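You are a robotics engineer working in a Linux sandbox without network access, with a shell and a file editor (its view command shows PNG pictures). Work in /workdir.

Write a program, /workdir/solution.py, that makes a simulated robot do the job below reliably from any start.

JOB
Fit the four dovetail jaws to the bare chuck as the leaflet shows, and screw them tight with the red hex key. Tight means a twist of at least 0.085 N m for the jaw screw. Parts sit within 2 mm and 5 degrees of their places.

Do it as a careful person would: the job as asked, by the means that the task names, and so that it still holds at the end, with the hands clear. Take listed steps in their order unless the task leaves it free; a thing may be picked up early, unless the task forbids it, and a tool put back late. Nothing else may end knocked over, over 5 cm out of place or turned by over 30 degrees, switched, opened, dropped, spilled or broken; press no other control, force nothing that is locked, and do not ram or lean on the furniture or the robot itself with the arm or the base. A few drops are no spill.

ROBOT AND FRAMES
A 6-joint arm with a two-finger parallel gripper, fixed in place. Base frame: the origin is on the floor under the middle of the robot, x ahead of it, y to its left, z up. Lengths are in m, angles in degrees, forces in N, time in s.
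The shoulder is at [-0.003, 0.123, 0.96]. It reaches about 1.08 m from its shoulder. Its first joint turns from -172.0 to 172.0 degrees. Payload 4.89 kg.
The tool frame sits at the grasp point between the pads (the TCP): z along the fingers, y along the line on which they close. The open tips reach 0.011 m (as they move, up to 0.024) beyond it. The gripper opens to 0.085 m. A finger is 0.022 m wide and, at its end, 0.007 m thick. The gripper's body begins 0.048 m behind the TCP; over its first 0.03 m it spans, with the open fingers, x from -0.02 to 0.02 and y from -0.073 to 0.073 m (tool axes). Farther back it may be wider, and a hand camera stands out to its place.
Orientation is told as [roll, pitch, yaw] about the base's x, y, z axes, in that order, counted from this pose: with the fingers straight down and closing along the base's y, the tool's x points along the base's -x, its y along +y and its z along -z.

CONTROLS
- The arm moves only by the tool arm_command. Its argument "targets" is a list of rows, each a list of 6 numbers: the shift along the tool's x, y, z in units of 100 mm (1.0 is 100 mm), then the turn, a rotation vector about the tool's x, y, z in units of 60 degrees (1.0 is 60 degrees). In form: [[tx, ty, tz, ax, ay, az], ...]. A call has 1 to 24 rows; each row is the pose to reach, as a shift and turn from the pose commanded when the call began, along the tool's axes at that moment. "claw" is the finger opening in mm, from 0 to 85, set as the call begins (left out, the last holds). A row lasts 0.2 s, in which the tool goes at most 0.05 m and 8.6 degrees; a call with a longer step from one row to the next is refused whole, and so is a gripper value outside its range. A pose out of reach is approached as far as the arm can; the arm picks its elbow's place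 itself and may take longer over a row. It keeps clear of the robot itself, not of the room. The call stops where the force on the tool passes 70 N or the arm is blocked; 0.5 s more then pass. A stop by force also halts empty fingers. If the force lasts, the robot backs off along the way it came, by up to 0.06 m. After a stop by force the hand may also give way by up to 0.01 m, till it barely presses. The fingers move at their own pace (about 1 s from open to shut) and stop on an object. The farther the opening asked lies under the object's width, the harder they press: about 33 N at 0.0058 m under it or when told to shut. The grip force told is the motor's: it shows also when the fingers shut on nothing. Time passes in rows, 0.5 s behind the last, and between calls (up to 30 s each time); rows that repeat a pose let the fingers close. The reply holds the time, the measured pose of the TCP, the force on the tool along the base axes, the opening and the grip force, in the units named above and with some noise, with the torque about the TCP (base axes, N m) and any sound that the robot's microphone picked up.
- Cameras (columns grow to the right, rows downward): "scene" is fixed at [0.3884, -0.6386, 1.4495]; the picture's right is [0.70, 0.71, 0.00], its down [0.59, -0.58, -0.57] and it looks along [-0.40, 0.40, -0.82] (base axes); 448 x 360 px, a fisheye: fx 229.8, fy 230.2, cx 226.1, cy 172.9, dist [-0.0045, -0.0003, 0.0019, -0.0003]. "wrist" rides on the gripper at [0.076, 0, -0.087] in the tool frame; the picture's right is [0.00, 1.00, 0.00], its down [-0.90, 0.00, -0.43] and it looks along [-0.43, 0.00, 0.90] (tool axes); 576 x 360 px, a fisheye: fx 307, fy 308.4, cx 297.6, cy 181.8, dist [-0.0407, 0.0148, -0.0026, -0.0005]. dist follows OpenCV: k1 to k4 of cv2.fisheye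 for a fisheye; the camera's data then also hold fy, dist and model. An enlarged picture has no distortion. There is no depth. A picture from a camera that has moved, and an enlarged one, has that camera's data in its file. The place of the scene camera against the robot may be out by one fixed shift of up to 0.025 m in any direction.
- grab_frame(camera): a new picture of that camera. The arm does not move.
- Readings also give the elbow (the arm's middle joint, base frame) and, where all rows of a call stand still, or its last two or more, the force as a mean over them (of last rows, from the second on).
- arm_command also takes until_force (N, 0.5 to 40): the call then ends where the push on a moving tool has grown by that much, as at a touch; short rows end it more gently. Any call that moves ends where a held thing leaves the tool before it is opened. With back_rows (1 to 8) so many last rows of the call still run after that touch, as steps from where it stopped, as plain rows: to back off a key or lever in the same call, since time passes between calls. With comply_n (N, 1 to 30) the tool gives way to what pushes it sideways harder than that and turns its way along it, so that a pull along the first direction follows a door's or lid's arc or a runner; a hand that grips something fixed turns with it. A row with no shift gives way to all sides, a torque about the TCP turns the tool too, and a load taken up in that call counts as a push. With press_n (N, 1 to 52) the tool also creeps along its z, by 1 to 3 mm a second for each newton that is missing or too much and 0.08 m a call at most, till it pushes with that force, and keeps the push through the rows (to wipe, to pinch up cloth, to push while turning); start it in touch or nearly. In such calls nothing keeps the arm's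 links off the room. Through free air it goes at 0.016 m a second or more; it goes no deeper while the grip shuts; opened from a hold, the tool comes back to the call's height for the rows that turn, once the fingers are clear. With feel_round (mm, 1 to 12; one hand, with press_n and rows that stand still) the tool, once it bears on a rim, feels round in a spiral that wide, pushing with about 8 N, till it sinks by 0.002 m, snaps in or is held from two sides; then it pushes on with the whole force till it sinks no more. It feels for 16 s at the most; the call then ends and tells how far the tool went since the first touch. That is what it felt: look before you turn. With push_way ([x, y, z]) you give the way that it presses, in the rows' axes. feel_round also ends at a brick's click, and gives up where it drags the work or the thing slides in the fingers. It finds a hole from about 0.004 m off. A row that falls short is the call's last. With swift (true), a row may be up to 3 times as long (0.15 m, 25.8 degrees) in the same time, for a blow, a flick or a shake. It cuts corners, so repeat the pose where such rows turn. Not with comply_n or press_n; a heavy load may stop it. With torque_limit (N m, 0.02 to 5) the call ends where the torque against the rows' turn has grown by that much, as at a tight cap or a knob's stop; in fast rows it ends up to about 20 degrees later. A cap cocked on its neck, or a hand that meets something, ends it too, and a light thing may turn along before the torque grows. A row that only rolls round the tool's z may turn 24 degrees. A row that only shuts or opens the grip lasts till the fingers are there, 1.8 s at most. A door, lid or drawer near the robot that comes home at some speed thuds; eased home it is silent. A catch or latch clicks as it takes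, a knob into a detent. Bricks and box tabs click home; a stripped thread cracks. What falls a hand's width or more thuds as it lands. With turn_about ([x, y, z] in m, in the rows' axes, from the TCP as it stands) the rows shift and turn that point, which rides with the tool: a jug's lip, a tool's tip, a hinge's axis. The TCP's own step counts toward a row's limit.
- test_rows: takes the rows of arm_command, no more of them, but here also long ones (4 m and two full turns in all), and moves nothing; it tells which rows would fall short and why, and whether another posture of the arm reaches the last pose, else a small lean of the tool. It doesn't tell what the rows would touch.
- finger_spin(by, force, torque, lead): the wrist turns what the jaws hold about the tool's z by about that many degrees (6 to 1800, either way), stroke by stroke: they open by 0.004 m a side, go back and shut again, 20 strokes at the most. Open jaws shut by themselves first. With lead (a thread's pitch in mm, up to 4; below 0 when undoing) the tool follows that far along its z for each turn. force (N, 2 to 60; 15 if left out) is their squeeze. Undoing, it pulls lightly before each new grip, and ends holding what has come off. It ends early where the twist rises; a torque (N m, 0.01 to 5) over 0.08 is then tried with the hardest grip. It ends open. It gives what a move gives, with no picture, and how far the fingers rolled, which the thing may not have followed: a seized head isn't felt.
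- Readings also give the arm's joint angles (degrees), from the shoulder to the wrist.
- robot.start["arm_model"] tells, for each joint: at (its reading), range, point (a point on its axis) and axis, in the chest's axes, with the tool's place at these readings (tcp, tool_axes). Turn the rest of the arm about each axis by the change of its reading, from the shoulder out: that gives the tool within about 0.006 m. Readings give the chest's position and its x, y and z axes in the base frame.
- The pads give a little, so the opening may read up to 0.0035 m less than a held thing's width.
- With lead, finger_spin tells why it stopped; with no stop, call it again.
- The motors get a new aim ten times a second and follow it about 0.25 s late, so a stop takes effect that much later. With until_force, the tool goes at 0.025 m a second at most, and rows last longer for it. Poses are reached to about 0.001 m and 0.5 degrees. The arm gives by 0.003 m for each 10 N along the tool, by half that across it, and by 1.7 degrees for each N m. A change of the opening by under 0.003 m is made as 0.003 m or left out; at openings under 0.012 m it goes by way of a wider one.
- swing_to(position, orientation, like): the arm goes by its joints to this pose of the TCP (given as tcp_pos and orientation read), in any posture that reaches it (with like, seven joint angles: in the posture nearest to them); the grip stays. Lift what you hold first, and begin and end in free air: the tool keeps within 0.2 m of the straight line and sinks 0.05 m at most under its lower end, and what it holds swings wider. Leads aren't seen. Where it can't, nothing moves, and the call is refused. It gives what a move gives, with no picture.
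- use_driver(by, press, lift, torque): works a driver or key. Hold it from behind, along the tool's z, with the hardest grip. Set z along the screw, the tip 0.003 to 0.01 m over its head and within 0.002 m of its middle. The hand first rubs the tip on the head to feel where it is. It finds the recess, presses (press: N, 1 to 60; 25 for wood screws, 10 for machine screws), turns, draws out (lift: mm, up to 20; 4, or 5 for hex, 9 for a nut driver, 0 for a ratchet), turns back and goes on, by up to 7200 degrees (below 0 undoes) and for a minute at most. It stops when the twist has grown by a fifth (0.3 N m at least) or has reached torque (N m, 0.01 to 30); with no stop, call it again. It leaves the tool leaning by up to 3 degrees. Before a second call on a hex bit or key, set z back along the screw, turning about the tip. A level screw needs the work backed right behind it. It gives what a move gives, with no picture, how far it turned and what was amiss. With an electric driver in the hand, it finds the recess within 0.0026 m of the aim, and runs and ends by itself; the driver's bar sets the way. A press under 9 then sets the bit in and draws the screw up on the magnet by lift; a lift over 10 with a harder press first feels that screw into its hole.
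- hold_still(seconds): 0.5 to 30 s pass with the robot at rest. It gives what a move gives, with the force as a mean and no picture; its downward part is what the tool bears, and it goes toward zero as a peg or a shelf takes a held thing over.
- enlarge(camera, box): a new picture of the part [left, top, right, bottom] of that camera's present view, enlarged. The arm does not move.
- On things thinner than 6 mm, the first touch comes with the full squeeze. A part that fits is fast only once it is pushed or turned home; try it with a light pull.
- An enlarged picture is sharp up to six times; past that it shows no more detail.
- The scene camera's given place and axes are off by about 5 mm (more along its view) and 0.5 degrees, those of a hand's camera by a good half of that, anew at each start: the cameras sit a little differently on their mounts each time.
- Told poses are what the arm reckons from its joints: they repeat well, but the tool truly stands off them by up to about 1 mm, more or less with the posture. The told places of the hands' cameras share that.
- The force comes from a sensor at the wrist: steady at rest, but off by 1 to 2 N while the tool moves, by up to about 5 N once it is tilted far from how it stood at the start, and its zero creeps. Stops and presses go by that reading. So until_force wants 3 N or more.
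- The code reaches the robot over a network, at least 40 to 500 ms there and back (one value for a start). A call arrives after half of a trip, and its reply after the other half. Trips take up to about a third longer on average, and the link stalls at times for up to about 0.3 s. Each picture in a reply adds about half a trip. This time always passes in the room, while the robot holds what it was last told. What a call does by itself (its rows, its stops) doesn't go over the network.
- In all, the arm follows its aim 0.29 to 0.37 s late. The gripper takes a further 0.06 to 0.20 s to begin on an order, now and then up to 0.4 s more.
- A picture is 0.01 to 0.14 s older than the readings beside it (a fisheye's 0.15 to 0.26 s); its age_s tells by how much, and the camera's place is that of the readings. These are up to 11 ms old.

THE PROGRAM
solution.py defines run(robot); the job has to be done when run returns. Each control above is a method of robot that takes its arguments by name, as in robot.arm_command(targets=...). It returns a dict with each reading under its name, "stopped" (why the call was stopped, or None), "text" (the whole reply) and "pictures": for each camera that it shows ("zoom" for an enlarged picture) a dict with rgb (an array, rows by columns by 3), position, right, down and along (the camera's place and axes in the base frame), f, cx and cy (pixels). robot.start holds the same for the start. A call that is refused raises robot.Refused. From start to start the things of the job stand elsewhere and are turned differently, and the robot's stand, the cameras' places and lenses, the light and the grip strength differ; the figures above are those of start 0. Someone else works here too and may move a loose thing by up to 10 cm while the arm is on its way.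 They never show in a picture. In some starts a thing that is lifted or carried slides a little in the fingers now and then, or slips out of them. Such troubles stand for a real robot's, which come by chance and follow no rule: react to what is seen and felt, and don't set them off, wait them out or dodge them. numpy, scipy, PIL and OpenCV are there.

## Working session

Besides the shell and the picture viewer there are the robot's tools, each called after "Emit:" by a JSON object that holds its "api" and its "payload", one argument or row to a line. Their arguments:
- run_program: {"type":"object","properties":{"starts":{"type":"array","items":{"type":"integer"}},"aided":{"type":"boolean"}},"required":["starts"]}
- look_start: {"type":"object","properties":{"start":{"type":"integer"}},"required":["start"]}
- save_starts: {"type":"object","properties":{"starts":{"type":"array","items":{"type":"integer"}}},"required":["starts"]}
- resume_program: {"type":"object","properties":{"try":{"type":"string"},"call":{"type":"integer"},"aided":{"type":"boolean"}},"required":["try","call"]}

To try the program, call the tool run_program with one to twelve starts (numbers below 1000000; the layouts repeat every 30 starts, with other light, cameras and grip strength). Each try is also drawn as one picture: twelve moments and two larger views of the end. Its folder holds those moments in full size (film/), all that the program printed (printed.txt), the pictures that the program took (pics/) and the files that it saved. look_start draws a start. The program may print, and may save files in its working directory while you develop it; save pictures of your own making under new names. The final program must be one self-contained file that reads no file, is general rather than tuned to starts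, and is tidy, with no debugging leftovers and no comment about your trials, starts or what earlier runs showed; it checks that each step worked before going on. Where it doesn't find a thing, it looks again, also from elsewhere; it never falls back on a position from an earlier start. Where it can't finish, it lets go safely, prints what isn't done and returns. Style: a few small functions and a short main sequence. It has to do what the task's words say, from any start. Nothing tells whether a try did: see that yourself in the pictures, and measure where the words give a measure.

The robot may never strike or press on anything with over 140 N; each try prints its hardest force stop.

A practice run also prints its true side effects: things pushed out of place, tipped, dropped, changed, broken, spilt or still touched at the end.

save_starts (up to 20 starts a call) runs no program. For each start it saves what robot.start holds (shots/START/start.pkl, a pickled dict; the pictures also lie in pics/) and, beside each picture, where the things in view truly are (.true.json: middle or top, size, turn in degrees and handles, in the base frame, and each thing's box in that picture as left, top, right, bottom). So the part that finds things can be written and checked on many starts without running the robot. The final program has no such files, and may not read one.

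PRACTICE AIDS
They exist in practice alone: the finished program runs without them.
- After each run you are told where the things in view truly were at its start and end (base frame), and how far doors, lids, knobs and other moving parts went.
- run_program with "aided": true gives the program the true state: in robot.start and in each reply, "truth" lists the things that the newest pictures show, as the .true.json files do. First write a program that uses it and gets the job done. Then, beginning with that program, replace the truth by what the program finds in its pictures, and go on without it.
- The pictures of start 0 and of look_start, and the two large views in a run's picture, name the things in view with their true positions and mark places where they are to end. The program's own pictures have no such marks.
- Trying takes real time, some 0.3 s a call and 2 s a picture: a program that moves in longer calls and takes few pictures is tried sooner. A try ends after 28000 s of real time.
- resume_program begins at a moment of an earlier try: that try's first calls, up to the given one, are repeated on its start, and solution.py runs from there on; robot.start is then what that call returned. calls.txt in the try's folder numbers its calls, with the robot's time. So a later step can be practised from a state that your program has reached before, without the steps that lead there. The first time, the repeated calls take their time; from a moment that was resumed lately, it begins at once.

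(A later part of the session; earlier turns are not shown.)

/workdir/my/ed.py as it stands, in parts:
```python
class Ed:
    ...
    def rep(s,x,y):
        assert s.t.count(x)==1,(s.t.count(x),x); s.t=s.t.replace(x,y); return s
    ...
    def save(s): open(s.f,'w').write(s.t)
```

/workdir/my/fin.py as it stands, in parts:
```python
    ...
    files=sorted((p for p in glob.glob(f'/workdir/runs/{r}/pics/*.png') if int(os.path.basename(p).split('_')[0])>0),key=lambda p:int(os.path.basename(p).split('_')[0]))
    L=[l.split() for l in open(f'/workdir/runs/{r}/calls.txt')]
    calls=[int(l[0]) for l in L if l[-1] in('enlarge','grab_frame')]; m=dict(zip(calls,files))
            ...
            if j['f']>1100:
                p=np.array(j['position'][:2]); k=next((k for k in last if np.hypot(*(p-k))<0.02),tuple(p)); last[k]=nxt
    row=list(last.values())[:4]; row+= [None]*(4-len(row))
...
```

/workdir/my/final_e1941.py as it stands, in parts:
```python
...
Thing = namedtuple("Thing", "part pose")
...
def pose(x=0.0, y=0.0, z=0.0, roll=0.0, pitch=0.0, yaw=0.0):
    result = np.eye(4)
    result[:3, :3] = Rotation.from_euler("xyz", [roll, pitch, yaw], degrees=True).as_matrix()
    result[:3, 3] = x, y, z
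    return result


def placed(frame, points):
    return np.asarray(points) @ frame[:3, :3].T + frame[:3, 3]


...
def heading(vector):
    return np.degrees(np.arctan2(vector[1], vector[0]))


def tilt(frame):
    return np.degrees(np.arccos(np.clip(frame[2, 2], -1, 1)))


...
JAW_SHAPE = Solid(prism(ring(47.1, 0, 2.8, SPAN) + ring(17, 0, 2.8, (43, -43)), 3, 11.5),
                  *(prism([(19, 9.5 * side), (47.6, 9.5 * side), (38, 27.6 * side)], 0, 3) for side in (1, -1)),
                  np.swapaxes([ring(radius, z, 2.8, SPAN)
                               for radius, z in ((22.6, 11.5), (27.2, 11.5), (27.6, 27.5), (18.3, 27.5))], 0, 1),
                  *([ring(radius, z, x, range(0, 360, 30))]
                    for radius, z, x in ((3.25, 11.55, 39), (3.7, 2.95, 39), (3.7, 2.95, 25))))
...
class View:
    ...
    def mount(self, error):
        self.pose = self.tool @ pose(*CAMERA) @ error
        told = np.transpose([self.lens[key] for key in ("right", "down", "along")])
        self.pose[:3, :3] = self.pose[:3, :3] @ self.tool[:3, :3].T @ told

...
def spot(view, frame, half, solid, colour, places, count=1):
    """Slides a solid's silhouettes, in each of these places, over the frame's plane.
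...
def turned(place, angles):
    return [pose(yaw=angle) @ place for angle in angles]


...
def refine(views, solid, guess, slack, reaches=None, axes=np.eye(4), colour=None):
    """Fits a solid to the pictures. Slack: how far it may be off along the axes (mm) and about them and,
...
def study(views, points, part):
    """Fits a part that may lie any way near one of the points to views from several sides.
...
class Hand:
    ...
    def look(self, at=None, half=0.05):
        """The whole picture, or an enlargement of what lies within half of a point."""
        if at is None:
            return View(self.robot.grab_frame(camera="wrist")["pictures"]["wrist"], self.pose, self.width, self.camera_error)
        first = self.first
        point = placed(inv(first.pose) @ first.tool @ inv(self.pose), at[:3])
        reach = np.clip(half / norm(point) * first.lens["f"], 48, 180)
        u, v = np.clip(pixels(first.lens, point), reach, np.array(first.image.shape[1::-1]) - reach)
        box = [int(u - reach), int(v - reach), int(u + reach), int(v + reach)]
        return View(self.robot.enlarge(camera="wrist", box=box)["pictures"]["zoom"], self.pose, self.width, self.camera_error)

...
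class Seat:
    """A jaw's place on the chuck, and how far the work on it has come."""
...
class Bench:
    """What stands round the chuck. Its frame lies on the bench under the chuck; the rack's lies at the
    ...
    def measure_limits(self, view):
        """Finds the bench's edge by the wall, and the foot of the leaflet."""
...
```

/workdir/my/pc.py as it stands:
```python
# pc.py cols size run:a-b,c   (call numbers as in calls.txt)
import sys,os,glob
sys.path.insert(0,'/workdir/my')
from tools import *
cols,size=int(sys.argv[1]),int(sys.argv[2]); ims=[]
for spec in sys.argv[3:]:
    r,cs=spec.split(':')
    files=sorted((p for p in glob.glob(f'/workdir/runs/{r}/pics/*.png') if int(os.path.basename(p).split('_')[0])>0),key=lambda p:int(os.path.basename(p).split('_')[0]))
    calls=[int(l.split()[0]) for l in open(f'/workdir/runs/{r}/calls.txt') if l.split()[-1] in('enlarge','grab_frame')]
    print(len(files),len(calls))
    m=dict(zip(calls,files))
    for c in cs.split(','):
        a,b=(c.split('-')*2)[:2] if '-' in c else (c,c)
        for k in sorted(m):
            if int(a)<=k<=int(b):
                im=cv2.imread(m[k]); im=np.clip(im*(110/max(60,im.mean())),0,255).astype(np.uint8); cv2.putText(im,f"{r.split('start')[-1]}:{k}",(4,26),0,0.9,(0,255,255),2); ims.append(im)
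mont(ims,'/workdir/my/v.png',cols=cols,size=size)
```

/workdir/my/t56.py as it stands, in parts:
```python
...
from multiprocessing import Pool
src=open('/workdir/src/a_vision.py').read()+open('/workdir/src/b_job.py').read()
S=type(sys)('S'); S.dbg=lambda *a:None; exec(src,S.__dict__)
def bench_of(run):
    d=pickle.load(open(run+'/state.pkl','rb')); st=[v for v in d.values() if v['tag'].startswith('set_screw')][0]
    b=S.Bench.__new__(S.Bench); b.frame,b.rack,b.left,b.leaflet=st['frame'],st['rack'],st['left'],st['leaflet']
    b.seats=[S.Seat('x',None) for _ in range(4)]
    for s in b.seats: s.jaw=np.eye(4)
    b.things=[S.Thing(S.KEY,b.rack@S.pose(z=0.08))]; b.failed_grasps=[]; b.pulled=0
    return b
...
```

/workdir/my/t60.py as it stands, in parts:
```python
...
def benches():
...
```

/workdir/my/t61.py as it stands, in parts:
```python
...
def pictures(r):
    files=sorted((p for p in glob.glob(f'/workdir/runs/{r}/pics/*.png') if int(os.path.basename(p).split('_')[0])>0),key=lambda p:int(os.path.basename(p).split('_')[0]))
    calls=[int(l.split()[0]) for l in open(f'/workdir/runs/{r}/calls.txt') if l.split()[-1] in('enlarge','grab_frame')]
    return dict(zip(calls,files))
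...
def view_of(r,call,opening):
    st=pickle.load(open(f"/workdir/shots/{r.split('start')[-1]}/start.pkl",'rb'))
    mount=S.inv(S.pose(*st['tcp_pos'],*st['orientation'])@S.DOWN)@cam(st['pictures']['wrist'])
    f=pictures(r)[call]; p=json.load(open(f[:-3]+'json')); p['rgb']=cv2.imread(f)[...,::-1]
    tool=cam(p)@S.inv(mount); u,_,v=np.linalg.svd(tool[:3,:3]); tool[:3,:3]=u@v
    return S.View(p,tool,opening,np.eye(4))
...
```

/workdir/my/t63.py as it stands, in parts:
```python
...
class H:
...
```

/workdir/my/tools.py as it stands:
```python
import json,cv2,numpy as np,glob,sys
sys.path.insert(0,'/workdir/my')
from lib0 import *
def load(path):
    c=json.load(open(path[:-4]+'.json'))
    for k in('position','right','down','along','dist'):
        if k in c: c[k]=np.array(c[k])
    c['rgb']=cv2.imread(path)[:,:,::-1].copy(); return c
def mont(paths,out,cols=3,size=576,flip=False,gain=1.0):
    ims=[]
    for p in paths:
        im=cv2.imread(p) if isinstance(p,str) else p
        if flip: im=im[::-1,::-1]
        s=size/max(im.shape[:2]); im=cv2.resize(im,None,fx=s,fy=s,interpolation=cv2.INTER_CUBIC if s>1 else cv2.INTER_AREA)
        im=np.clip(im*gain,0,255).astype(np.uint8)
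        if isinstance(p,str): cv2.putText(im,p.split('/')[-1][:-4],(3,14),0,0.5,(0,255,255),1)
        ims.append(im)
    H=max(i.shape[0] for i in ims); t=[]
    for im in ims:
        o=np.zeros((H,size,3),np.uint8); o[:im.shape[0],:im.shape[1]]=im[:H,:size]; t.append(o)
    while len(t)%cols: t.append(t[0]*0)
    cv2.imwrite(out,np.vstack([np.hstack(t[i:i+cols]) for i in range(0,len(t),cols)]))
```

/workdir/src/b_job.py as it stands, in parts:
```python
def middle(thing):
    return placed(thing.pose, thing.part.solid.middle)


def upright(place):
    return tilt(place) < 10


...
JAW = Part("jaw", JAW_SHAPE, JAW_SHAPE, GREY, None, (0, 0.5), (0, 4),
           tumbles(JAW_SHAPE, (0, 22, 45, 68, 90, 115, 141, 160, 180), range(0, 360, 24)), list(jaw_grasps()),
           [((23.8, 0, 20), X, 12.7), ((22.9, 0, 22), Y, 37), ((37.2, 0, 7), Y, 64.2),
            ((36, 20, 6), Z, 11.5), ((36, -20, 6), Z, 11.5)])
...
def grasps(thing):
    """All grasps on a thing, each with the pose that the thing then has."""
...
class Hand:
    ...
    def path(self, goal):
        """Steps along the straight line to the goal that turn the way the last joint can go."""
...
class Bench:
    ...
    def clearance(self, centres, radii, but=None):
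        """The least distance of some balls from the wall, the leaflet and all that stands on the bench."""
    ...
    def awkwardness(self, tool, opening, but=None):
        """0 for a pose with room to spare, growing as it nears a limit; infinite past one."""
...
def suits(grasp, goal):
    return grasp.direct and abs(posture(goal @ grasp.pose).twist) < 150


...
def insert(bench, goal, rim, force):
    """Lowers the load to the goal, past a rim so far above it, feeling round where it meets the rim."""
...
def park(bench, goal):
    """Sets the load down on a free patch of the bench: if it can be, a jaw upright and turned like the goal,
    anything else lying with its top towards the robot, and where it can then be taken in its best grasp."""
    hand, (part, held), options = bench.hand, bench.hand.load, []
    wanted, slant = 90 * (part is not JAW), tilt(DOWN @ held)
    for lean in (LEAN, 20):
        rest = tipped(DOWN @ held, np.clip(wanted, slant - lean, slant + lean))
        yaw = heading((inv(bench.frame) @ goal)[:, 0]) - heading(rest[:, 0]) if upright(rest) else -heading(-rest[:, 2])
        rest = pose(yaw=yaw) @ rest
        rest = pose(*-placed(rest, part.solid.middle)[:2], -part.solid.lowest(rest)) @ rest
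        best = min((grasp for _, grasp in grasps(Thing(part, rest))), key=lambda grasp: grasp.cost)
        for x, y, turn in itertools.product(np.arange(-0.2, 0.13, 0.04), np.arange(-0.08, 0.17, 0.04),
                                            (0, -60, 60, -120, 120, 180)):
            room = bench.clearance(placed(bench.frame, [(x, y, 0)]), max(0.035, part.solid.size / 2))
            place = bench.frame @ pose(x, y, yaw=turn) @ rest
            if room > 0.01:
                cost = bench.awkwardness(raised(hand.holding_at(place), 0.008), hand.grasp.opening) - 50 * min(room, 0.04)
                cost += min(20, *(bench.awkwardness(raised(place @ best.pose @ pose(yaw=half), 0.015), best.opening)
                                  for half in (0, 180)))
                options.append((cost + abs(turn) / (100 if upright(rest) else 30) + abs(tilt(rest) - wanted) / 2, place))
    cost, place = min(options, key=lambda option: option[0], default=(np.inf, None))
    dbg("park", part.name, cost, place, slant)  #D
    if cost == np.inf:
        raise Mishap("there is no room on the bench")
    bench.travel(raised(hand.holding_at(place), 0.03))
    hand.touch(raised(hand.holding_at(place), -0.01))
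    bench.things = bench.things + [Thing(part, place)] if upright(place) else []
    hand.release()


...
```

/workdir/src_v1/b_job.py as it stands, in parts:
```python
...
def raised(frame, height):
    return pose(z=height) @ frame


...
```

View /workdir/my/v.png

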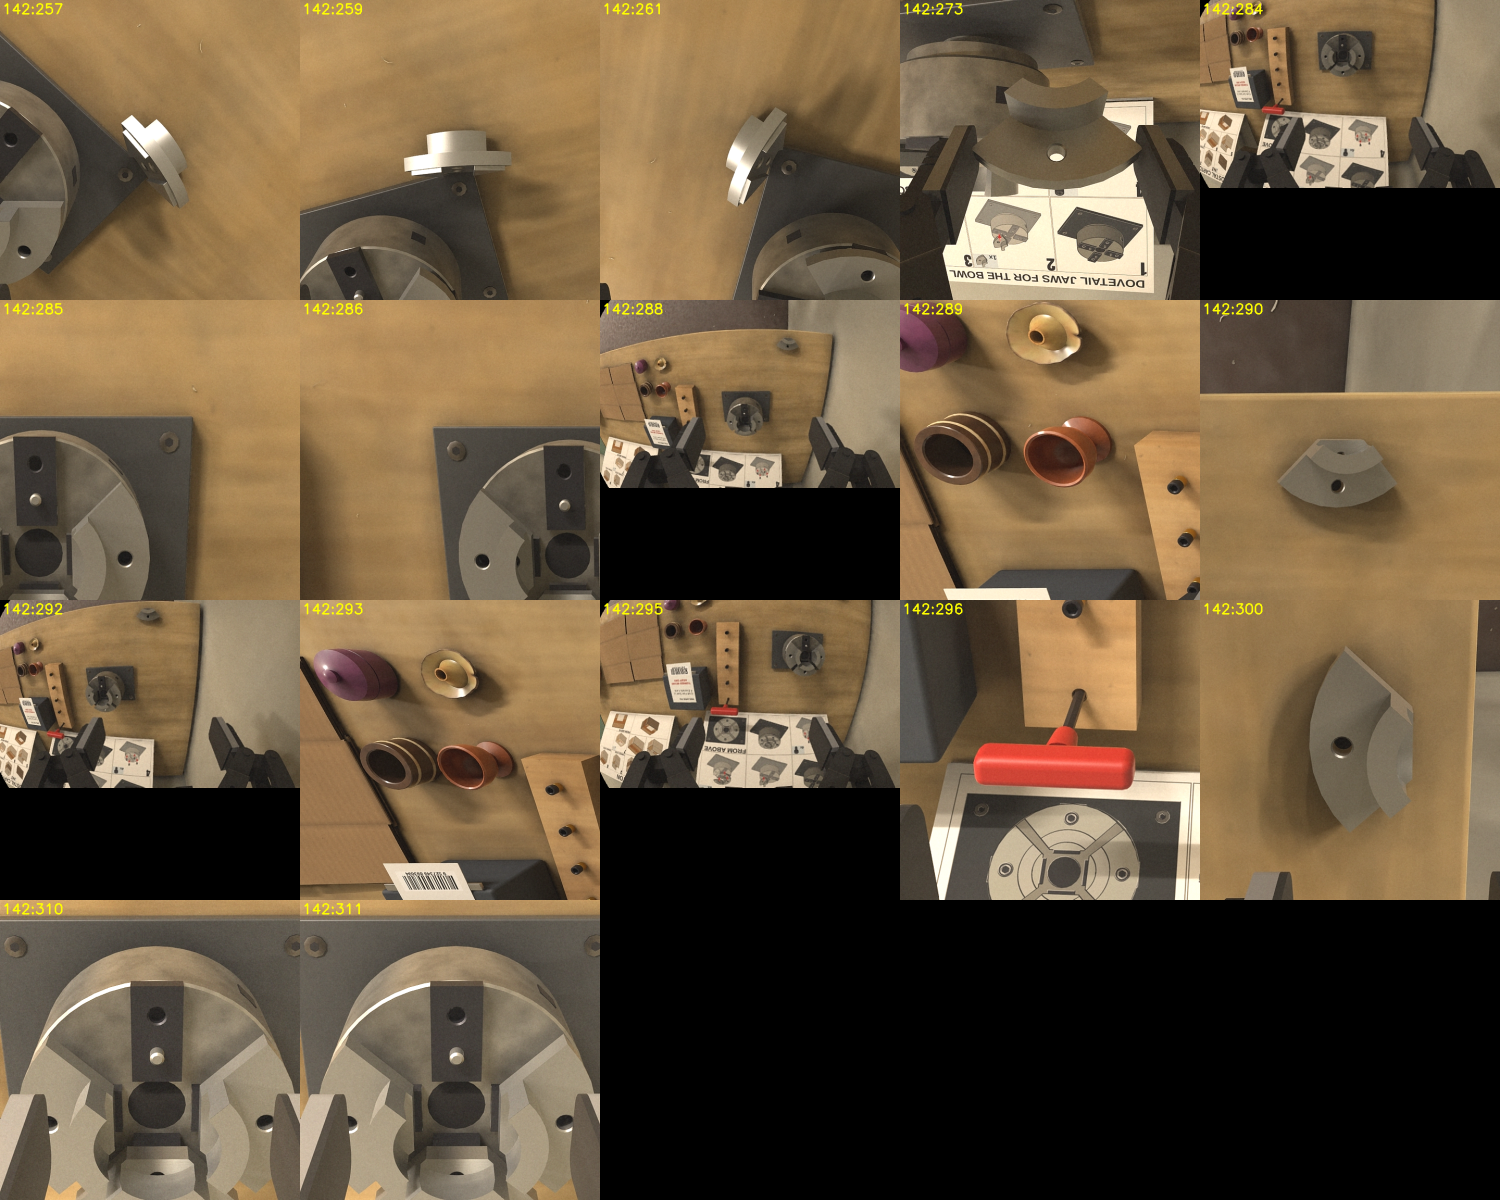

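```bash
cd /workdir; python3 - <<'E'
import sys; sys.path.insert(0,'/workdir/my')
from ed import Ed
e=Ed('b_job.py')
e.rep('''    """Sets the load down on a free patch of the bench: if it can be, a jaw upright and turned like the goal,
    anything else lying with its top towards the robot, and where it can then be taken in its best grasp."""''',
'''    """Sets the load down on a free patch near the chuck, away from the bench's edges, where its best grasp is in reach:
    if it can be, a jaw upright and turned like the goal, anything else lying with its top towards the robot."""''')
e.rep('''                options.append((cost + abs(turn) / (100 if upright(rest) else 30) + abs(tilt(rest) - wanted) / 2, place))
''','''                cost += 35 * np.hypot(x, y) + abs(turn) / (100 if upright(rest) else 30) + abs(tilt(rest) - wanted) / 2
                options.append((cost, place))
''')
e.save()
E
sed -n '/^def park/,/^def set_down/p' src/b_job.py
cat > my/t65.py <<'E'
import sys; sys.path.insert(0,'/workdir/my')
from t63 import *
def job5(item):
    n,run=item; b=bench_of(run); b.hand=h=H(); b.travel=lambda *a,**k:None; rng=np.random.default_rng(n); out=[]
    for k in range(3):
        things=[S.Thing(S.KEY,b.rack@S.pose(z=0.08))]
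        for _ in range(k+1):
            while True:
                b.things=things; p=b.frame@S.pose(rng.uniform(-0.19,0.15),rng.uniform(-0.08,0.19),0,yaw=rng.uniform(0,360))@S.pose(-0.0325)
                if b.clearance(S.placed(p,[S.JAW_SHAPE.middle]),0.035)>0.015: things=things+[S.Thing(S.JAW,p)]; break
        b.things=things; goal=S.raised(b.frame,0.075)@S.pose(yaw=rng.choice([0,90,180,-90]))
        gs=[g for g in S.JAW.grasps if not g.direct]; h.grasp=g=gs[rng.integers(len(gs))]; h.load=S.Thing(S.JAW,S.inv(g.pose))
        try: S.park(b,goal)
        except S.Mishap: out.append('m'); continue
        t=b.things[-1]; x,y,_=S.placed(S.inv(b.frame),S.middle(t)); b.things=b.things
        ok=any(S.suits(g,goal) and b.awkwardness(pl@g.pose,g.opening,t)<np.inf for pl,g in S.grasps(t))
        out.append(f"({x*100:.0f},{y*100:.0f}){'' if ok else '!'}")
    return n,round(b.left*100),out
if __name__=='__main__':
    with Pool() as p: print('; '.join(f"{n} L{l}: {''.join(o)}" for n,l,o in p.map(job5,sorted(benches().items()))))
E
python3 my/t65.py; python3 my/t63.py
```

```text
def park(bench, goal):
    """Sets the load down on a free patch near the chuck, away from the bench's edges, where its best grasp is in reach:
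    if it can be, a jaw upright and turned like the goal, anything else lying with its top towards the robot."""
    hand, (part, held), options = bench.hand, bench.hand.load, []
    wanted, slant = 90 * (part is not JAW), tilt(DOWN @ held)
    for lean in (LEAN, 20):
        rest = tipped(DOWN @ held, np.clip(wanted, slant - lean, slant + lean))
        yaw = heading((inv(bench.frame) @ goal)[:, 0]) - heading(rest[:, 0]) if upright(rest) else -heading(-rest[:, 2])
        rest = pose(yaw=yaw) @ rest
        rest = pose(*-placed(rest, part.solid.middle)[:2], -part.solid.lowest(rest)) @ rest
        best = min((grasp for _, grasp in grasps(Thing(part, rest))), key=lambda grasp: grasp.cost)
        for x, y, turn in itertools.product(np.arange(-0.2, 0.13, 0.04), np.arange(-0.08, 0.17, 0.04),
                                            (0, -60, 60, -120, 120, 180)):
            room = bench.clearance(placed(bench.frame, [(x, y, 0)]), max(0.035, part.solid.size / 2))
            place = bench.frame @ pose(x, y, yaw=turn) @ rest
            if room > 0.01:
                cost = bench.awkwardness(raised(hand.holding_at(place), 0.008), hand.grasp.opening) - 50 * min(room, 0.04)
                cost += min(20, *(bench.awkwardness(raised(place @ best.pose @ pose(yaw=half), 0.015), best.opening)
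                                  for half in (0, 180)))
                cost += 35 * np.hypot(x, y) + abs(turn) / (100 if upright(rest) else 30) + abs(tilt(rest) - wanted) / 2
                options.append((cost, place))
    cost, place = min(options, key=lambda option: option[0], default=(np.inf, None))
    dbg("park", part.name, cost, place, slant)  #D
    if cost == np.inf:
        raise Mishap("there is no room on the bench")
    bench.travel(raised(hand.holding_at(place), 0.03))
    hand.touch(raised(hand.holding_at(place), -0.01))
    bench.things = bench.things + [Thing(part, place)] if upright(place) else []
    hand.release()


def set_down(bench, _):
0 L26: (12,0)(-12,4)(-12,-4); 1 L26: (-12,4)(12,0)(-12,0); 2 L26: (-16,-4)(-12,4)(12,4); 3 L26: (-12,8)(-12,-4)(-12,4); 4 L26: (-12,0)(-12,0)(-12,-4); 5 L26: (-12,-0)(12,-4)(12,-4); 6 L26: (-12,4)(-12,0)(-12,-4); 7 L26: (-16,4)(-12,4)(-12,4); 8 L26: (-12,0)(-12,-8)(12,4); 9 L26: (-12,0)(-12,0)(-12,-8); 10 L26: (12,4)(-12,-4)(-12,4); 11 L26: (-12,-4)(-12,-4)(-12,-8); 12 L26: (-12,4)(-12,0)(-12,0); 13 L26: (-12,4)(12,4)(12,0); 14 L26: (-12,-4)(-12,4)(-12,4); 15 L26: (-12,0)(12,4)(-12,-4); 16 L26: (12,0)(-12,-0)(12,-4); 17 L26: (-12,4)(-12,8)(12,4); 18 L26: (-12,4)(12,4)(-12,0); 19 L26: (-12,0)(-12,0)(-12,4); 20 L26: (-12,0)(12,4)(12,0); 21 L26: (-12,-4)(0,16)(12,-4); 22 L26: (-12,-4)(-12,-4)(-12,0); 23 L26: (-12,-0)(12,0)(12,-4); 24 L26: (-12,4)(12,-4)(12,-4); 25 L26: (12,4)(-12,4)(12,-4); 26 L26: (-12,-4)(-12,-4)(12,-4); 27 L26: (-12,0)(-12,8)(-12,-4); 28 L26: (-12,0)(-12,-4)(-4,16); 29 L26: (12,-4)(12,-4)(-12,-4)
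0: 0 1 0 1 0; 1: 1 1 1 1 0; 2: 0 0 1 1 0; 3: 0 0 1 1 0; 4: 1 1 0 1 0; 5: 0 1 1 1 0; 6: 0 0 0 1 1; 7: 1 1 0 0 0; 8: 1 1 0 0 0; 9: 1 1 0 1 1; 10: 1 1 1 1 1; 11: 0 0 0 1 1; 12: 1 0 0 0 0; 13: 0 0 0 1 1; 14: 1 1 2 1 1; 15: 1 1 1 0 0; 16: 1 0 0 0 0; 17: 0 0 0 0 0; 18: 0 0 1 0 0; 19: 1 1 1 0 0; 20: 0 1 1 1 0; 21: 1 1 0 0 1; 22: 1 1 0 0 1; 23: 1 0 1 0 1; 24: 0 1 1 1 0; 25: 1 1 1 0 0; 26: 1 1 1 1 0; 27: 1 0 1 1 1; 28: 1 0 0 0 1; 29: 1 0 1 0 0 201.4512176513672
```

```bash
cd /workdir; python3 - <<'E'
import sys; sys.path.insert(0,'/workdir/my')
from ed import Ed
e=Ed('b_job.py')
e.rep('''                cost += 35 * np.hypot(x, y) + abs(turn) / (100 if upright(rest) else 30) + abs(tilt(rest) - wanted) / 2
                options.append((cost, place))
''','''                cost += abs(turn) / (100 if upright(rest) else 30) + abs(tilt(rest) - wanted) / 2
                options.append((cost + 35 * np.hypot(x + 0.04, y - 0.04), place))
''')
e.save()
E
python3 my/t65.py; python3 my/t63.py; ./final.sh; md5sum solution.py; awk 'length>130' solution.py; grep -c 'dbg\|truth\|open(' solution.py; mkdir -p src_v12; cp src/*.py src_v12/; cp solution.py src_v12/solution_final.py
```

```text
0 L26: (-12,4)(-12,4)(-12,4); 1 L26: (-12,4)(-12,12)(-12,0); 2 L26: (-4,16)(-12,8)(-12,8); 3 L26: (-12,8)(-4,16)(-12,4); 4 L26: (-12,4)(-12,4)(-12,-4); 5 L26: (-12,4)(-4,16)(-8,16); 6 L26: (-12,4)(-12,4)(-16,4); 7 L26: (-16,4)(-12,4)(-12,8); 8 L26: (-12,8)(0,16)(-12,8); 9 L26: (-12,4)(-12,4)(-12,12); 10 L26: (-16,-4)(-4,16)(-12,4); 11 L26: (-12,-4)(-12,8)(-12,-4); 12 L26: (-12,4)(-12,0)(-12,4); 13 L26: (-12,4)(-12,4)(-12,4); 14 L26: (-12,8)(-12,4)(-12,8); 15 L26: (-12,4)(-12,8)(-12,-4); 16 L26: (-12,8)(-12,4)(-8,16); 17 L26: (-12,4)(-12,8)(-12,4); 18 L26: (-12,4)(-12,12)(-12,0); 19 L26: (-12,4)(-12,8)(-12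,4); 20 L26: (-12,8)(-4,16)(-4,16); 21 L26: (-4,16)(-4,16)(-12,8); 22 L26: (-12,8)(-4,16)(-12,0); 23 L26: (-12,-0)(-12,-0)(-12,8); 24 L26: (-12,4)(-4,16)(-12,4); 25 L26: (-12,8)(-12,8)(-8,16); 26 L26: (-12,8)(-12,-4)(0,16); 27 L26: (-12,4)(-12,8)(-12,0); 28 L26: (-12,4)(-12,8)(-4,16); 29 L26: (-12,-0)(-12,4)(-12,4)
0: 0 1 0 1 0; 1: 1 1 1 1 0; 2: 0 0 1 1 0; 3: 0 0 1 1 0; 4: 1 1 0 1 0; 5: 0 1 1 1 0; 6: 0 0 0 1 1; 7: 1 1 0 0 0; 8: 1 1 0 0 0; 9: 1 1 0 1 1; 10: 1 1 1 1 1; 11: 0 0 0 1 1; 12: 1 0 0 0 0; 13: 0 0 0 1 1; 14: 1 1 2 1 1; 15: 1 1 1 0 0; 16: 1 0 0 0 0; 17: 0 0 0 0 0; 18: 0 0 1 0 0; 19: 1 1 1 0 0; 20: 0 1 1 1 0; 21: 1 1 0 0 1; 22: 1 1 0 0 1; 23: 1 0 1 0 1; 24: 0 1 1 1 0; 25: 1 1 1 0 0; 26: 1 1 1 1 0; 27: 1 0 1 1 1; 28: 1 0 0 0 1; 29: 1 0 1 0 0 195.23818826675415
d7a0dd79c308118d6f38b4dd87fb5aca  solution.py
0
```

Emit:
{"api": "run_program", "payload": {
  "starts": [145,146,147,148,149]
}}

```text
start 145: the program ran to its end; ended at 1750 s after 575 calls; force stops 0; side effects: none; picture: runs/051_start145/film.png
truly, at the start (base frame, m): dovetail jaw middle [0.609, 0.217, 0.753], turned 17.0 degrees; dovetail jaw middle [0.814, 0.24, 0.753], turned 175.0 degrees; dovetail jaw middle [0.919, 0.123, 0.753], turned 33.0 degrees; dovetail jaw middle [0.657, 0.058, 0.753], turned 53.0 degrees; jaw screw middle [0.637, -0.107, 0.774], turned -173.0 degrees; red hex key middle [0.828, -0.082, 0.797], turned -83.0 degrees; screw rack middle [0.729, -0.095, 0.758], turned -83.0 degrees; miniature volcano bowl middle [0.62, -0.2, 0.751], turned -70.0 degrees; cherry egg cup middle [0.705, -0.2, 0.76], turned -90.0 degrees; purpleheart ring box middle [0.62, -0.285, 0.76], turned -90.0 degrees; walnut napkin ring middle [0.705, -0.285, 0.756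], turned -90.0 degrees
truly, at the end (base frame, m): dovetail jaw middle [0.78, 0.042, 0.829], turned -90.0 degrees; dovetail jaw middle [0.748, 0.075, 0.829], turned 179.0 degrees; dovetail jaw middle [0.812, 0.075, 0.829], turned 0.0 degrees; dovetail jaw middle [0.78, 0.108, 0.829], turned 90.0 degrees; jaw screw middle [0.741, 0.075, 0.823], turned 155.0 degrees; jaw screw middle [0.819, 0.075, 0.823], turned 157.0 degrees; jaw screw middle [0.78, 0.114, 0.823], turned -111.0 degrees; jaw screw middle [0.78, 0.036, 0.823], turned 60.0 degrees; red hex key middle [0.826, -0.082, 0.797], turned -83.0 degrees; screw rack middle [0.728, -0.094, 0.758], turned -82.0 degrees; chuck jaws leaflet middle [1.099, 0.104, 0.873], turned -94.0 degrees
All four jaws are fitted and screwed tight, and the key is back in the rack.

start 146: the program ran to its end; ended at 1676 s after 426 calls; force stops 0; side effects: none; picture: runs/051_start146/film.png
truly, at the start (base frame, m): dovetail jaw middle [0.487, 0.053, 0.753], turned 118.0 degrees; dovetail jaw middle [0.533, 0.154, 0.753], turned 122.0 degrees; dovetail jaw middle [0.632, 0.254, 0.753], turned -51.0 degrees; dovetail jaw middle [0.762, 0.271, 0.753], turned 118.0 degrees; jaw screw middle [0.567, -0.028, 0.774], turned 169.0 degrees; jaw screw middle [0.612, -0.036, 0.774], turned 169.0 degrees; jaw screw middle [0.657, -0.045, 0.774], turned 169.0 degrees; jaw screw middle [0.703, -0.054, 0.774], turned 169.0 degrees; red hex key middle [0.756, -0.064, 0.797], turned -101.0 degrees; screw rack middle [0.657, -0.045, 0.758], turned -101.0 degrees; cherry egg cup middle [0.605, -0.15, 0.76], turned -90.0 degrees; miniature volcano bowl middle [0.52, -0.15, 0.751], turned -70.0 degrees; address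 label middle [0.75, -0.2, 0.815], turned -90.0 degrees; purpleheart ring box middle [0.52, -0.235, 0.76], turned -90.0 degrees; walnut napkin ring middle [0.605, -0.235, 0.756], turned -90.0 degrees; label feeder middle [0.776, -0.2, 0.777], turned -90.0 degrees
truly, at the end (base frame, m): dovetail jaw middle [0.713, 0.125, 0.829], turned 0.0 degrees; dovetail jaw middle [0.68, 0.158, 0.829], turned 90.0 degrees; dovetail jaw middle [0.68, 0.092, 0.829], turned -90.0 degrees; dovetail jaw middle [0.857, 0.07, 0.757], turned -65.0 degrees; jaw screw middle [0.567, -0.028, 0.774], turned 169.0 degrees; jaw screw middle [0.612, -0.036, 0.774], turned 169.0 degrees; jaw screw middle [0.657, -0.045, 0.774], turned 169.0 degrees; jaw screw middle [0.703, -0.054, 0.774], turned 169.0 degrees; red hex key middle [0.756, -0.064, 0.797], turned -101.0 degrees; screw rack middle [0.657, -0.045, 0.758], turned -101.0 degrees; address label middle [0.75, -0.2, 0.815], turned -90.0 degrees; cherry egg cup middle [0.605, -0.15, 0.76], turned -90.0 degrees; label feeder middle [0.776, -0.2, 0.777], turned -90.0 degrees; miniature volcano bowl middle [0.52, -0.15, 0.751], turned -70.0 degrees; walnut napkin ring middle [0.605, -0.235, 0.756], turned -90.0 degrees; purpleheart ring box middle [0.52, -0.235, 0.76], turned -90.0 degrees
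truly, parts that move: postal carton left bottom flap turns from 90 (shut) to 0 (open) degrees: 0 at the start, 0 to 0 on the way, 0 at the end
Trying again: the jaw slipped out of the fingers.
Stopped: a jaw is nowhere to be seen. Not done:
- fit jaw (near)
- set screw (right)
- set screw (left)
- set screw (far)
- set screw (near)
- turn screw (right)
- turn screw (left)
- turn screw (far)
- turn screw (near)
- put key back

start 147: the program ran to its end; ended at 1815 s after 608 calls; force stops 0; side effects: none; picture: runs/051_start147/film.png
truly, at the start (base frame, m): dovetail jaw middle [0.671, 0.049, 0.753], turned -122.0 degrees; dovetail jaw middle [0.66, 0.278, 0.753], turned 33.0 degrees; dovetail jaw middle [0.675, 0.154, 0.753], turned -110.0 degrees; dovetail jaw middle [0.836, 0.233, 0.753], turned 63.0 degrees; purpleheart ring box middle [0.67, -0.285, 0.76], turned -90.0 degrees; postal carton left bottom flap middle [0.695, -0.42, 0.748], turned to 0.0 degrees (shut 90.0, open 0.0); miniature volcano bowl middle [0.67, -0.2, 0.751], turned -70.0 degrees; postal carton front bottom flap middle [0.691, -0.45, 0.742], turned to 0.0 degrees (shut 90.0, open 0.0)
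truly, at the end (base frame, m): dovetail jaw middle [0.862, 0.075, 0.829], turned 1.0 degrees; dovetail jaw middle [0.797, 0.075, 0.829], turned -179.0 degrees; dovetail jaw middle [0.83, 0.042, 0.829], turned -90.0 degrees; dovetail jaw middle [0.83, 0.108, 0.829], turned 91.0 degrees; jaw screw middle [0.791, 0.075, 0.823], turned 150.0 degrees; jaw screw middle [0.869, 0.075, 0.823], turned 149.0 degrees; jaw screw middle [0.83, 0.114, 0.823], turned -121.0 degrees; jaw screw middle [0.83, 0.036, 0.823], turned 67.0 degrees; red hex key middle [0.849, -0.073, 0.797], turned -93.0 degrees; screw rack middle [0.748, -0.069, 0.758], turned -93.0 degrees; chuck jaws leaflet middle [1.138, 0.007, 0.873], turned -86.0 degrees
truly, parts that move: postal carton left bottom flap turns from 90 (shut) to 0 (open) degrees: 0 at the start, 0 to 0 on the way, 0 at the end; postal carton front bottom flap turns from 90 (shut) to 0 (open) degrees: 0 at the start, 0 to 0 on the way, 0 at the end; postal carton left wall turns from 90 (shut) to 0 (open) degrees: 2 at the start, 2 to 2 on the way, 2 at the end; postal carton left top flap turns from 90 (shut) to 0 (open) degrees: 0 at the start, 0 to 0 on the way, 0 at the end
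All four jaws are fitted and screwed tight, and the key is back in the rack.

start 148: the program ran to its end; ended at 1270 s after 482 calls; force stops 0; side effects: none; picture: runs/051_start148/film.png
truly, at the start (base frame, m): dovetail jaw middle [0.624, 0.35, 0.753], turned 147.0 degrees; dovetail jaw middle [0.567, 0.178, 0.753], turned -81.0 degrees; dovetail jaw middle [0.858, 0.344, 0.753], turned 121.0 degrees; dovetail jaw middle [0.847, 0.265, 0.753], turned 100.0 degrees; purpleheart ring box middle [0.57, -0.185, 0.76], turned -90.0 degrees; postal carton left bottom flap middle [0.595, -0.32, 0.748], turned to 0.0 degrees (shut 90.0, open 0.0); miniature volcano bowl middle [0.57, -0.1, 0.751], turned -70.0 degrees; postal carton front bottom flap middle [0.591, -0.35, 0.742], turned to 0.0 degrees (shut 90.0, open 0.0); walnut napkin ring middle [0.655, -0.185, 0.756], turned -90.0 degrees; cherry egg cup middle [0.655, -0.1, 0.76], turned -90.0 degrees; postal carton left wall middle [0.68, -0.32, 0.748], turned to 2.0 degrees (shut 90.0, open 0.0)
truly, at the end (base frame, m): dovetail jaw middle [0.697, 0.175, 0.829], turned 180.0 degrees; dovetail jaw middle [0.73, 0.142, 0.829], turned -90.0 degrees; dovetail jaw middle [0.763, 0.175, 0.829], turned 0.0 degrees; dovetail jaw middle [0.73, 0.207, 0.829], turned 90.0 degrees; jaw screw middle [0.769, 0.175, 0.823], turned 162.0 degrees; jaw screw middle [0.73, 0.214, 0.823], turned -113.0 degrees; jaw screw middle [0.73, 0.136, 0.823], turned 67.0 degrees; jaw screw middle [0.691, 0.175, 0.823], turned 157.0 degrees; red hex key middle [0.787, 0.054, 0.797], turned -89.0 degrees; screw rack middle [0.687, 0.049, 0.758], turned -89.0 degrees; chuck jaws leaflet middle [1.057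, 0.199, 0.873], turned -96.0 degrees
truly, parts that move: postal carton left bottom flap turns from 90 (shut) to 0 (open) degrees: 0 at the start, 0 to 0 on the way, 0 at the end; postal carton front bottom flap turns from 90 (shut) to 0 (open) degrees: 0 at the start, 0 to 0 on the way, 0 at the end; postal carton left wall turns from 90 (shut) to 0 (open) degrees: 2 at the start, 2 to 2 on the way, 2 at the end
All four jaws are fitted and screwed tight, and the key is back in the rack.

start 149: the program ran to its end; ended at 2130 s after 897 calls; force stops 0; side effects: none; picture: runs/051_start149/film.png
truly, at the start (base frame, m): dovetail jaw middle [0.845, 0.062, 0.753], turned 66.0 degrees; dovetail jaw middle [0.582, 0.256, 0.753], turned -72.0 degrees; dovetail jaw middle [0.511, 0.092, 0.753], turned 2.0 degrees; dovetail jaw middle [0.58, 0.113, 0.753], turned -130.0 degrees; jaw screw middle [0.512, -0.065, 0.774], turned 167.0 degrees; jaw screw middle [0.557, -0.075, 0.774], turned 167.0 degrees; jaw screw middle [0.602, -0.086, 0.774], turned 167.0 degrees; red hex key middle [0.699, -0.108, 0.797], turned -103.0 degrees; screw rack middle [0.602, -0.086, 0.758], turned -103.0 degrees; cherry egg cup middle [0.605, -0.2, 0.76], turned -90.0 degrees; miniature volcano bowl middle [0.52, -0.2, 0.751], turned -70.0 degrees; address label middle [0.75, -0.25, 0.815], turned -90.0 degrees; purpleheart ring box middle [0.52, -0.285, 0.76], turned -90.0 degrees; walnut napkin ring middle [0.605, -0.285, 0.756], turned -90.0 degrees; label feeder middle [0.776, -0.25, 0.777], turned -90.0 degrees
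truly, at the end (base frame, m): dovetail jaw middle [0.68, 0.108, 0.829], turned 90.0 degrees; dovetail jaw middle [0.68, 0.042, 0.829], turned -90.0 degrees; dovetail jaw middle [0.647, 0.075, 0.829], turned 180.0 degrees; dovetail jaw middle [0.713, 0.075, 0.829], turned 0.0 degrees; jaw screw middle [0.68, 0.114, 0.827], turned -61.0 degrees; jaw screw middle [0.68, 0.036, 0.827], turned 121.0 degrees; jaw screw middle [0.671, 0.001, 0.757], turned -88.0 degrees; screw rack middle [0.602, -0.085, 0.758], turned -103.0 degrees; red hex key middle [0.699, -0.108, 0.797], turned -103.0 degrees; miniature volcano bowl middle [0.52, -0.2, 0.751], turned -70.0 degrees; cherry egg cup middle [0.605, -0.2, 0.76], turned -90.0 degrees; purpleheart ring box middle [0.52, -0.285, 0.76], turned -90.0 degrees; walnut napkin ring middle [0.605, -0.285, 0.756], turned -90.0 degrees; address label middle [0.75, -0.25, 0.815], turned -90.0 degrees; label feeder middle [0.776, -0.25, 0.777], turned -90.0 degrees; postal carton left bottom flap middle [0.545, -0.42, 0.748], turned to 0.0 degrees (shut 90.0, open 0.0)
truly, parts that move: postal carton left wall turns from 90 (shut) to 0 (open) degrees: 2 at the start, 2 to 2 on the way, 2 at the end; postal carton left top flap turns from 90 (shut) to 0 (open) degrees: 0 at the start, 0 to 0 on the way, 0 at the end; postal carton left bottom flap turns from 90 (shut) to 0 (open) degrees: 0 at the start, 0 to 0 on the way, 0 at the end; postal carton front bottom flap turns from 90 (shut) to 0 (open) degrees: 0 at the start, 0 to 0 on the way, 0 at the end
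Trying again: the jaw slipped out of the fingers.
Trying again: the screw slipped out of the fingers.
Stopped: a screw is nowhere to be seen. Not done:
- set screw (near)
- turn screw (right)
- turn screw (left)
- turn screw (far)
- turn screw (near)
- put key back
```

```bash
cd /workdir; cat > my/pl.py <<'E'
# pl.py run a b : camera places of the pictures
import json,glob,os,sys,numpy as np
r,a,b=sys.argv[1],int(sys.argv[2]),int(sys.argv[3])
files=sorted((p for p in glob.glob(f'/workdir/runs/{r}/pics/*.json') if int(os.path.basename(p).split('_')[0])>0),key=lambda p:int(os.path.basename(p).split('_')[0]))
L=[l.split() for l in open(f'/workdir/runs/{r}/calls.txt')]
calls=[(int(l[0]),l[1],l[-1][0]) for l in L if l[-1] in('enlarge','grab_frame')]; last=None
for (c,t,k),f in zip(calls,files):
    j=json.load(open(f)); p=np.round(np.array(j['position'])*100).astype(int).tolist()
    if a<=c<=b: print(f"{c}{k}"+('' if p==last else str(p).replace(' ','')),end=' '); last=p
E
python3 my/pl.py 051_start146 120 260
```

```text
121e[61,24,101] 124e[65,0,101] 126e[58,3,101] 128e[57,10,101] 131e[78,4,101] 133e[72,-1,101] 135e[65,2,101] 137e[78,17,101] 140e[68,26,101] 142e[76,25,101] 144e[59,21,101] 146e[65,27,101] 148e[72,25,101] 151e[86,22,101] 153e[79,23,101] 155e[76,30,101] 157e[72,-8,101] 159e[73,0,101] 161e[80,3,101] 164e[64,3,101] 166e[56,6,101] 168e[55,13,101] 170e[57,8,101] 172e[55,16,101] 174e[61,21,101] 178e[47,11,96] 184e[47,11,92] 189e[60,15,99] 201e[68,25,100] 203e[65,12,100] 207e[42,1,96] 215e[42,1,92] 220e[70,20,99] 232e[65,12,100] 234e[56,13,100] 237g[60,16,119] 238e 239e 240e 242g[42,16,119] 243e 244e 246g[50,27,119] 247e 248e 249e 251g[60,1,119] 252e 253e 255g[40,3,119] 256e 257e 259e[81,-1,101] 
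```

```bash
cd /workdir; python3 - <<'E'
import cv2
a=cv2.imread('runs/051_start146/film.png')[600:,640:]; b=cv2.imread('runs/051_start149/film.png')[600:,640:]
cv2.imwrite('my/v.png',cv2.hconcat([a,b]))
E
```

```text
(no output)
```

View /workdir/my/v.png

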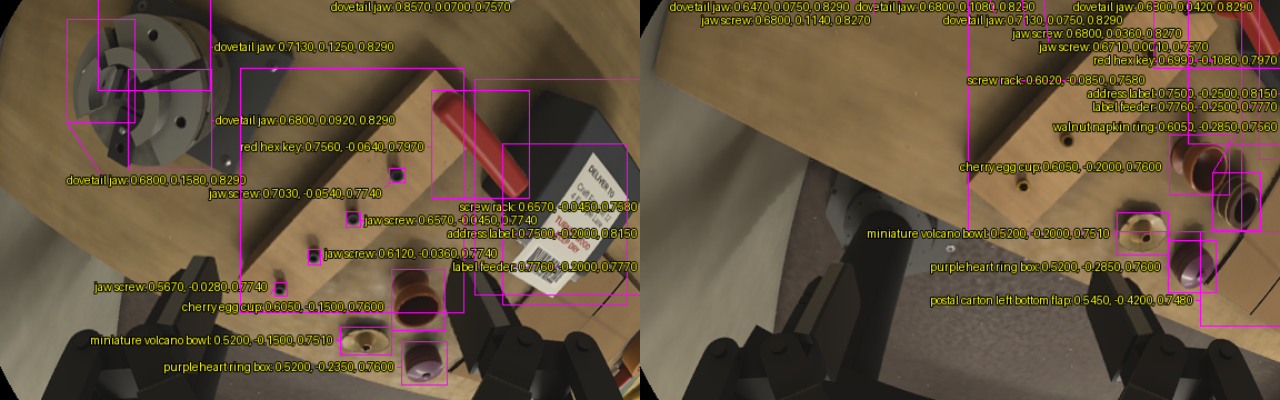

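```bash
cd /workdir; python3 my/pl.py 051_start146 259 330; python3 my/pc.py 5 300 051_start146:237,238,251,252,259-270
```

```text
259e[81,-1,101] 261e[74,3,101] 263e[80,15,101] 265e[57,11,101] 267e[55,19,101] 269e[61,24,101] 272e[65,0,101] 274e[58,3,101] 276e[57,11,101] 279e[78,4,101] 281e[71,-1,101] 283e[65,2,101] 285e[78,17,101] 288e[68,26,101] 290e[76,24,101] 292e[59,21,101] 294e[65,27,101] 296e[72,25,101] 299e[72,-8,101] 301e[73,0,101] 303e[80,3,101] 306e[86,22,101] 308e[79,23,101] 310e[76,30,101] 312e[64,3,101] 314e[56,5,101] 316e[55,13,101] 318e[57,8,101] 320e[55,16,101] 322e[61,21,101] 324e[53,5,101] 326e[60,9,101] 328e[67,5,101] 330e[62,3,101] 193 193
```

View /workdir/my/v.png

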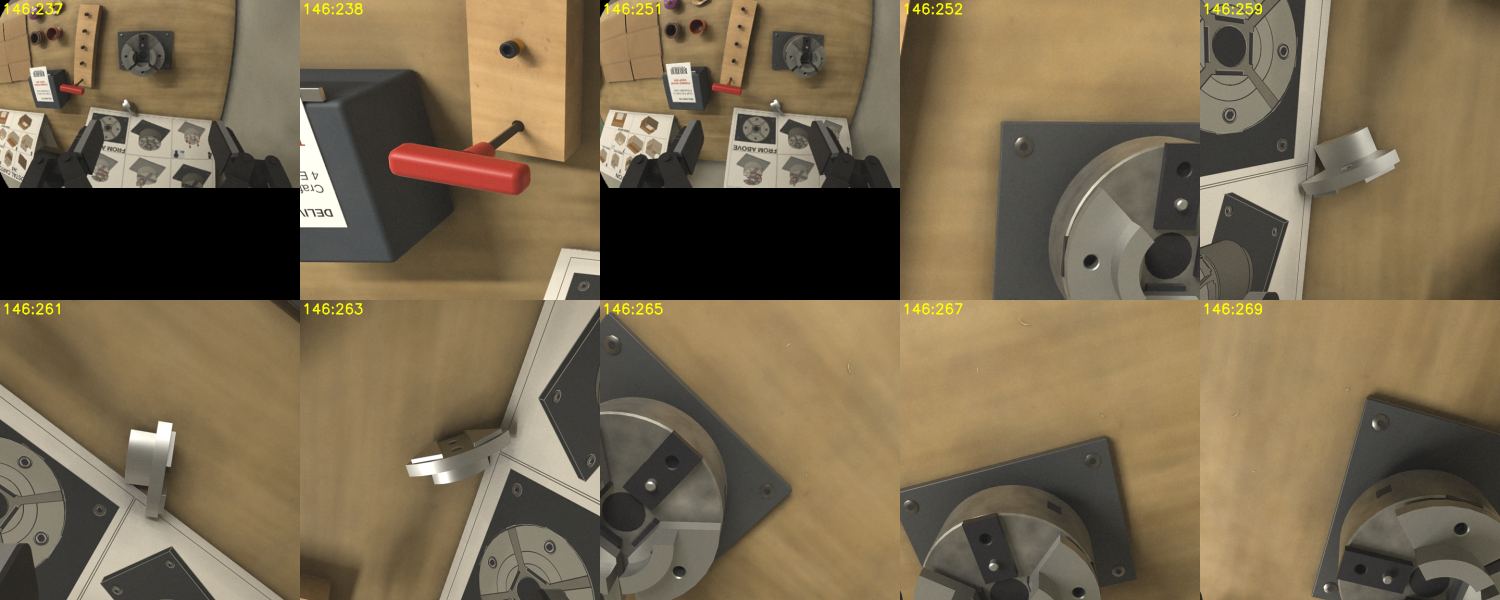

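Emit:
{"api": "save_starts", "payload": {
  "starts": [146,149]
}}

```text
shots/146: start.pkl, pics/000_scene.true.json, pics/000_wrist.true.json
shots/149: start.pkl, pics/000_scene.true.json, pics/000_wrist.true.json
```

```bash
cd /workdir; cat > my/t66.py <<'E'
import sys; sys.path.insert(0,'/workdir/my')
from t61 import *
def offline(r):
    """Bench of a clean run, from its calibration pictures."""
    P=sorted(pictures(r)); kind={int(l.split()[0]):l.split()[-1] for l in open(f'runs/{r}/calls.txt')}
    i=next(i for i in range(len(P)) if all(kind[c]=='enlarge' for c in P[i:i+5]) and kind[P[i+5]]=='grab_frame' and len({round(view_of(r,c,85).tool[0,0],1)+view_of(r,c,85).tool[1,3].round(2) for c in P[i:i+5]})>3)
    views=[view_of(r,c,85) for c in P[i:i+5]]
    sc,g=S.spot(views[0],S.pose(*views[2].tool[:2,3],S.SLIDE_Z),0.03,S.SLIDES,S.DARK,S.turned(S.pose(),range(0,90,2)))[0]
    chuck,share,err=S.refine(views,S.SLIDES,g,(5,5,0,0,0,3,3,3,4,0.4,0.4,0.4),(9,6,4,2.5,1.5,1,0.8))
    chuck=chuck @ S.pose(yaw=90 * round((S.heading(chuck[:, 3]) - S.heading(chuck[:, 0])) / 90))
    b=S.Bench.__new__(S.Bench); b.frame=S.raised(chuck,S.BENCH_Z-S.SLIDE_Z); v=view_of(r,P[i+5],85); v.mount(err); b.measure_limits(v)
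    b.seats=[S.Seat(n,chuck@S.pose(z=-0.003,yaw=y)) for n,y in (("right", -90), ("left", 90), ("far", 0), ("near", 180))]
    b.things,b.failed_grasps,b.vacated,b.rack,b.pulled=[],[],[],None,np.zeros(3); b.err=err; b.kind=kind
    def view(c,opening=85):
        v=view_of(r,c,opening); v.mount(err); return v
    b.view=view
    return b
def fmt(a):
    if isinstance(a,np.ndarray) and a.shape==(4,4): return "<"+" ".join(f"{v:.1f}" for v in np.r_[a[:3,3]*1000,S.Rotation.from_matrix(a[:3,:3]).as_euler("xyz",degrees=True)])+">"
    return np.round(a,3) if isinstance(a,(float,np.floating,np.ndarray)) else a
S.dbg=lambda *a:print(*map(fmt,a))
def aimed(views):
    """The point that three close views were aimed at."""
    p=np.mean([v.tool[:3,3] for v in views],0); return p
if __name__=='__main__':
    r='051_start146'; b=offline(r); print(fmt(b.frame))
    for s in b.seats[:3]: s.jaw=s.place
    over=[b.view(c) for c in (237,242,246,251,255)]
    leads=list(__import__('itertools').islice(b.leads(over,S.JAW,b.frame@S.pose(-0.04,0,0.008),0.28,(S.placed(b.frame,(0,0,0.06)),0.05)),3))
    print([fmt(l[0]) for l in leads])
    views=[b.view(c) for c in (259,261,263)]
    t=time.time(); print(S.study(views,leads[0],S.JAW)[::2],time.time()-t)
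    pickle.dump(leads[0],open('my/lead146.pkl','wb'))
E
python3 my/t66.py
```

```text
limits 0.264 (np.float64(0.12499999999999989), np.float64(0.20400000000000001))
<678.9 124.7 740.0 0.0 0.0 -0.1>
[array([0.849, 0.072, 0.748]), array([0.633, 0.169, 0.748]), array([0.648, 0.072, 0.748])]
study jaw 0.563 [0.847 0.072 0.762] 0.176 <852.5 41.0 748.1 -135.8 -52.2 81.8> 116.091 0.743
(np.float32(0.5634977), np.float64(0.17572815533980582)) 36.1320013999939
```

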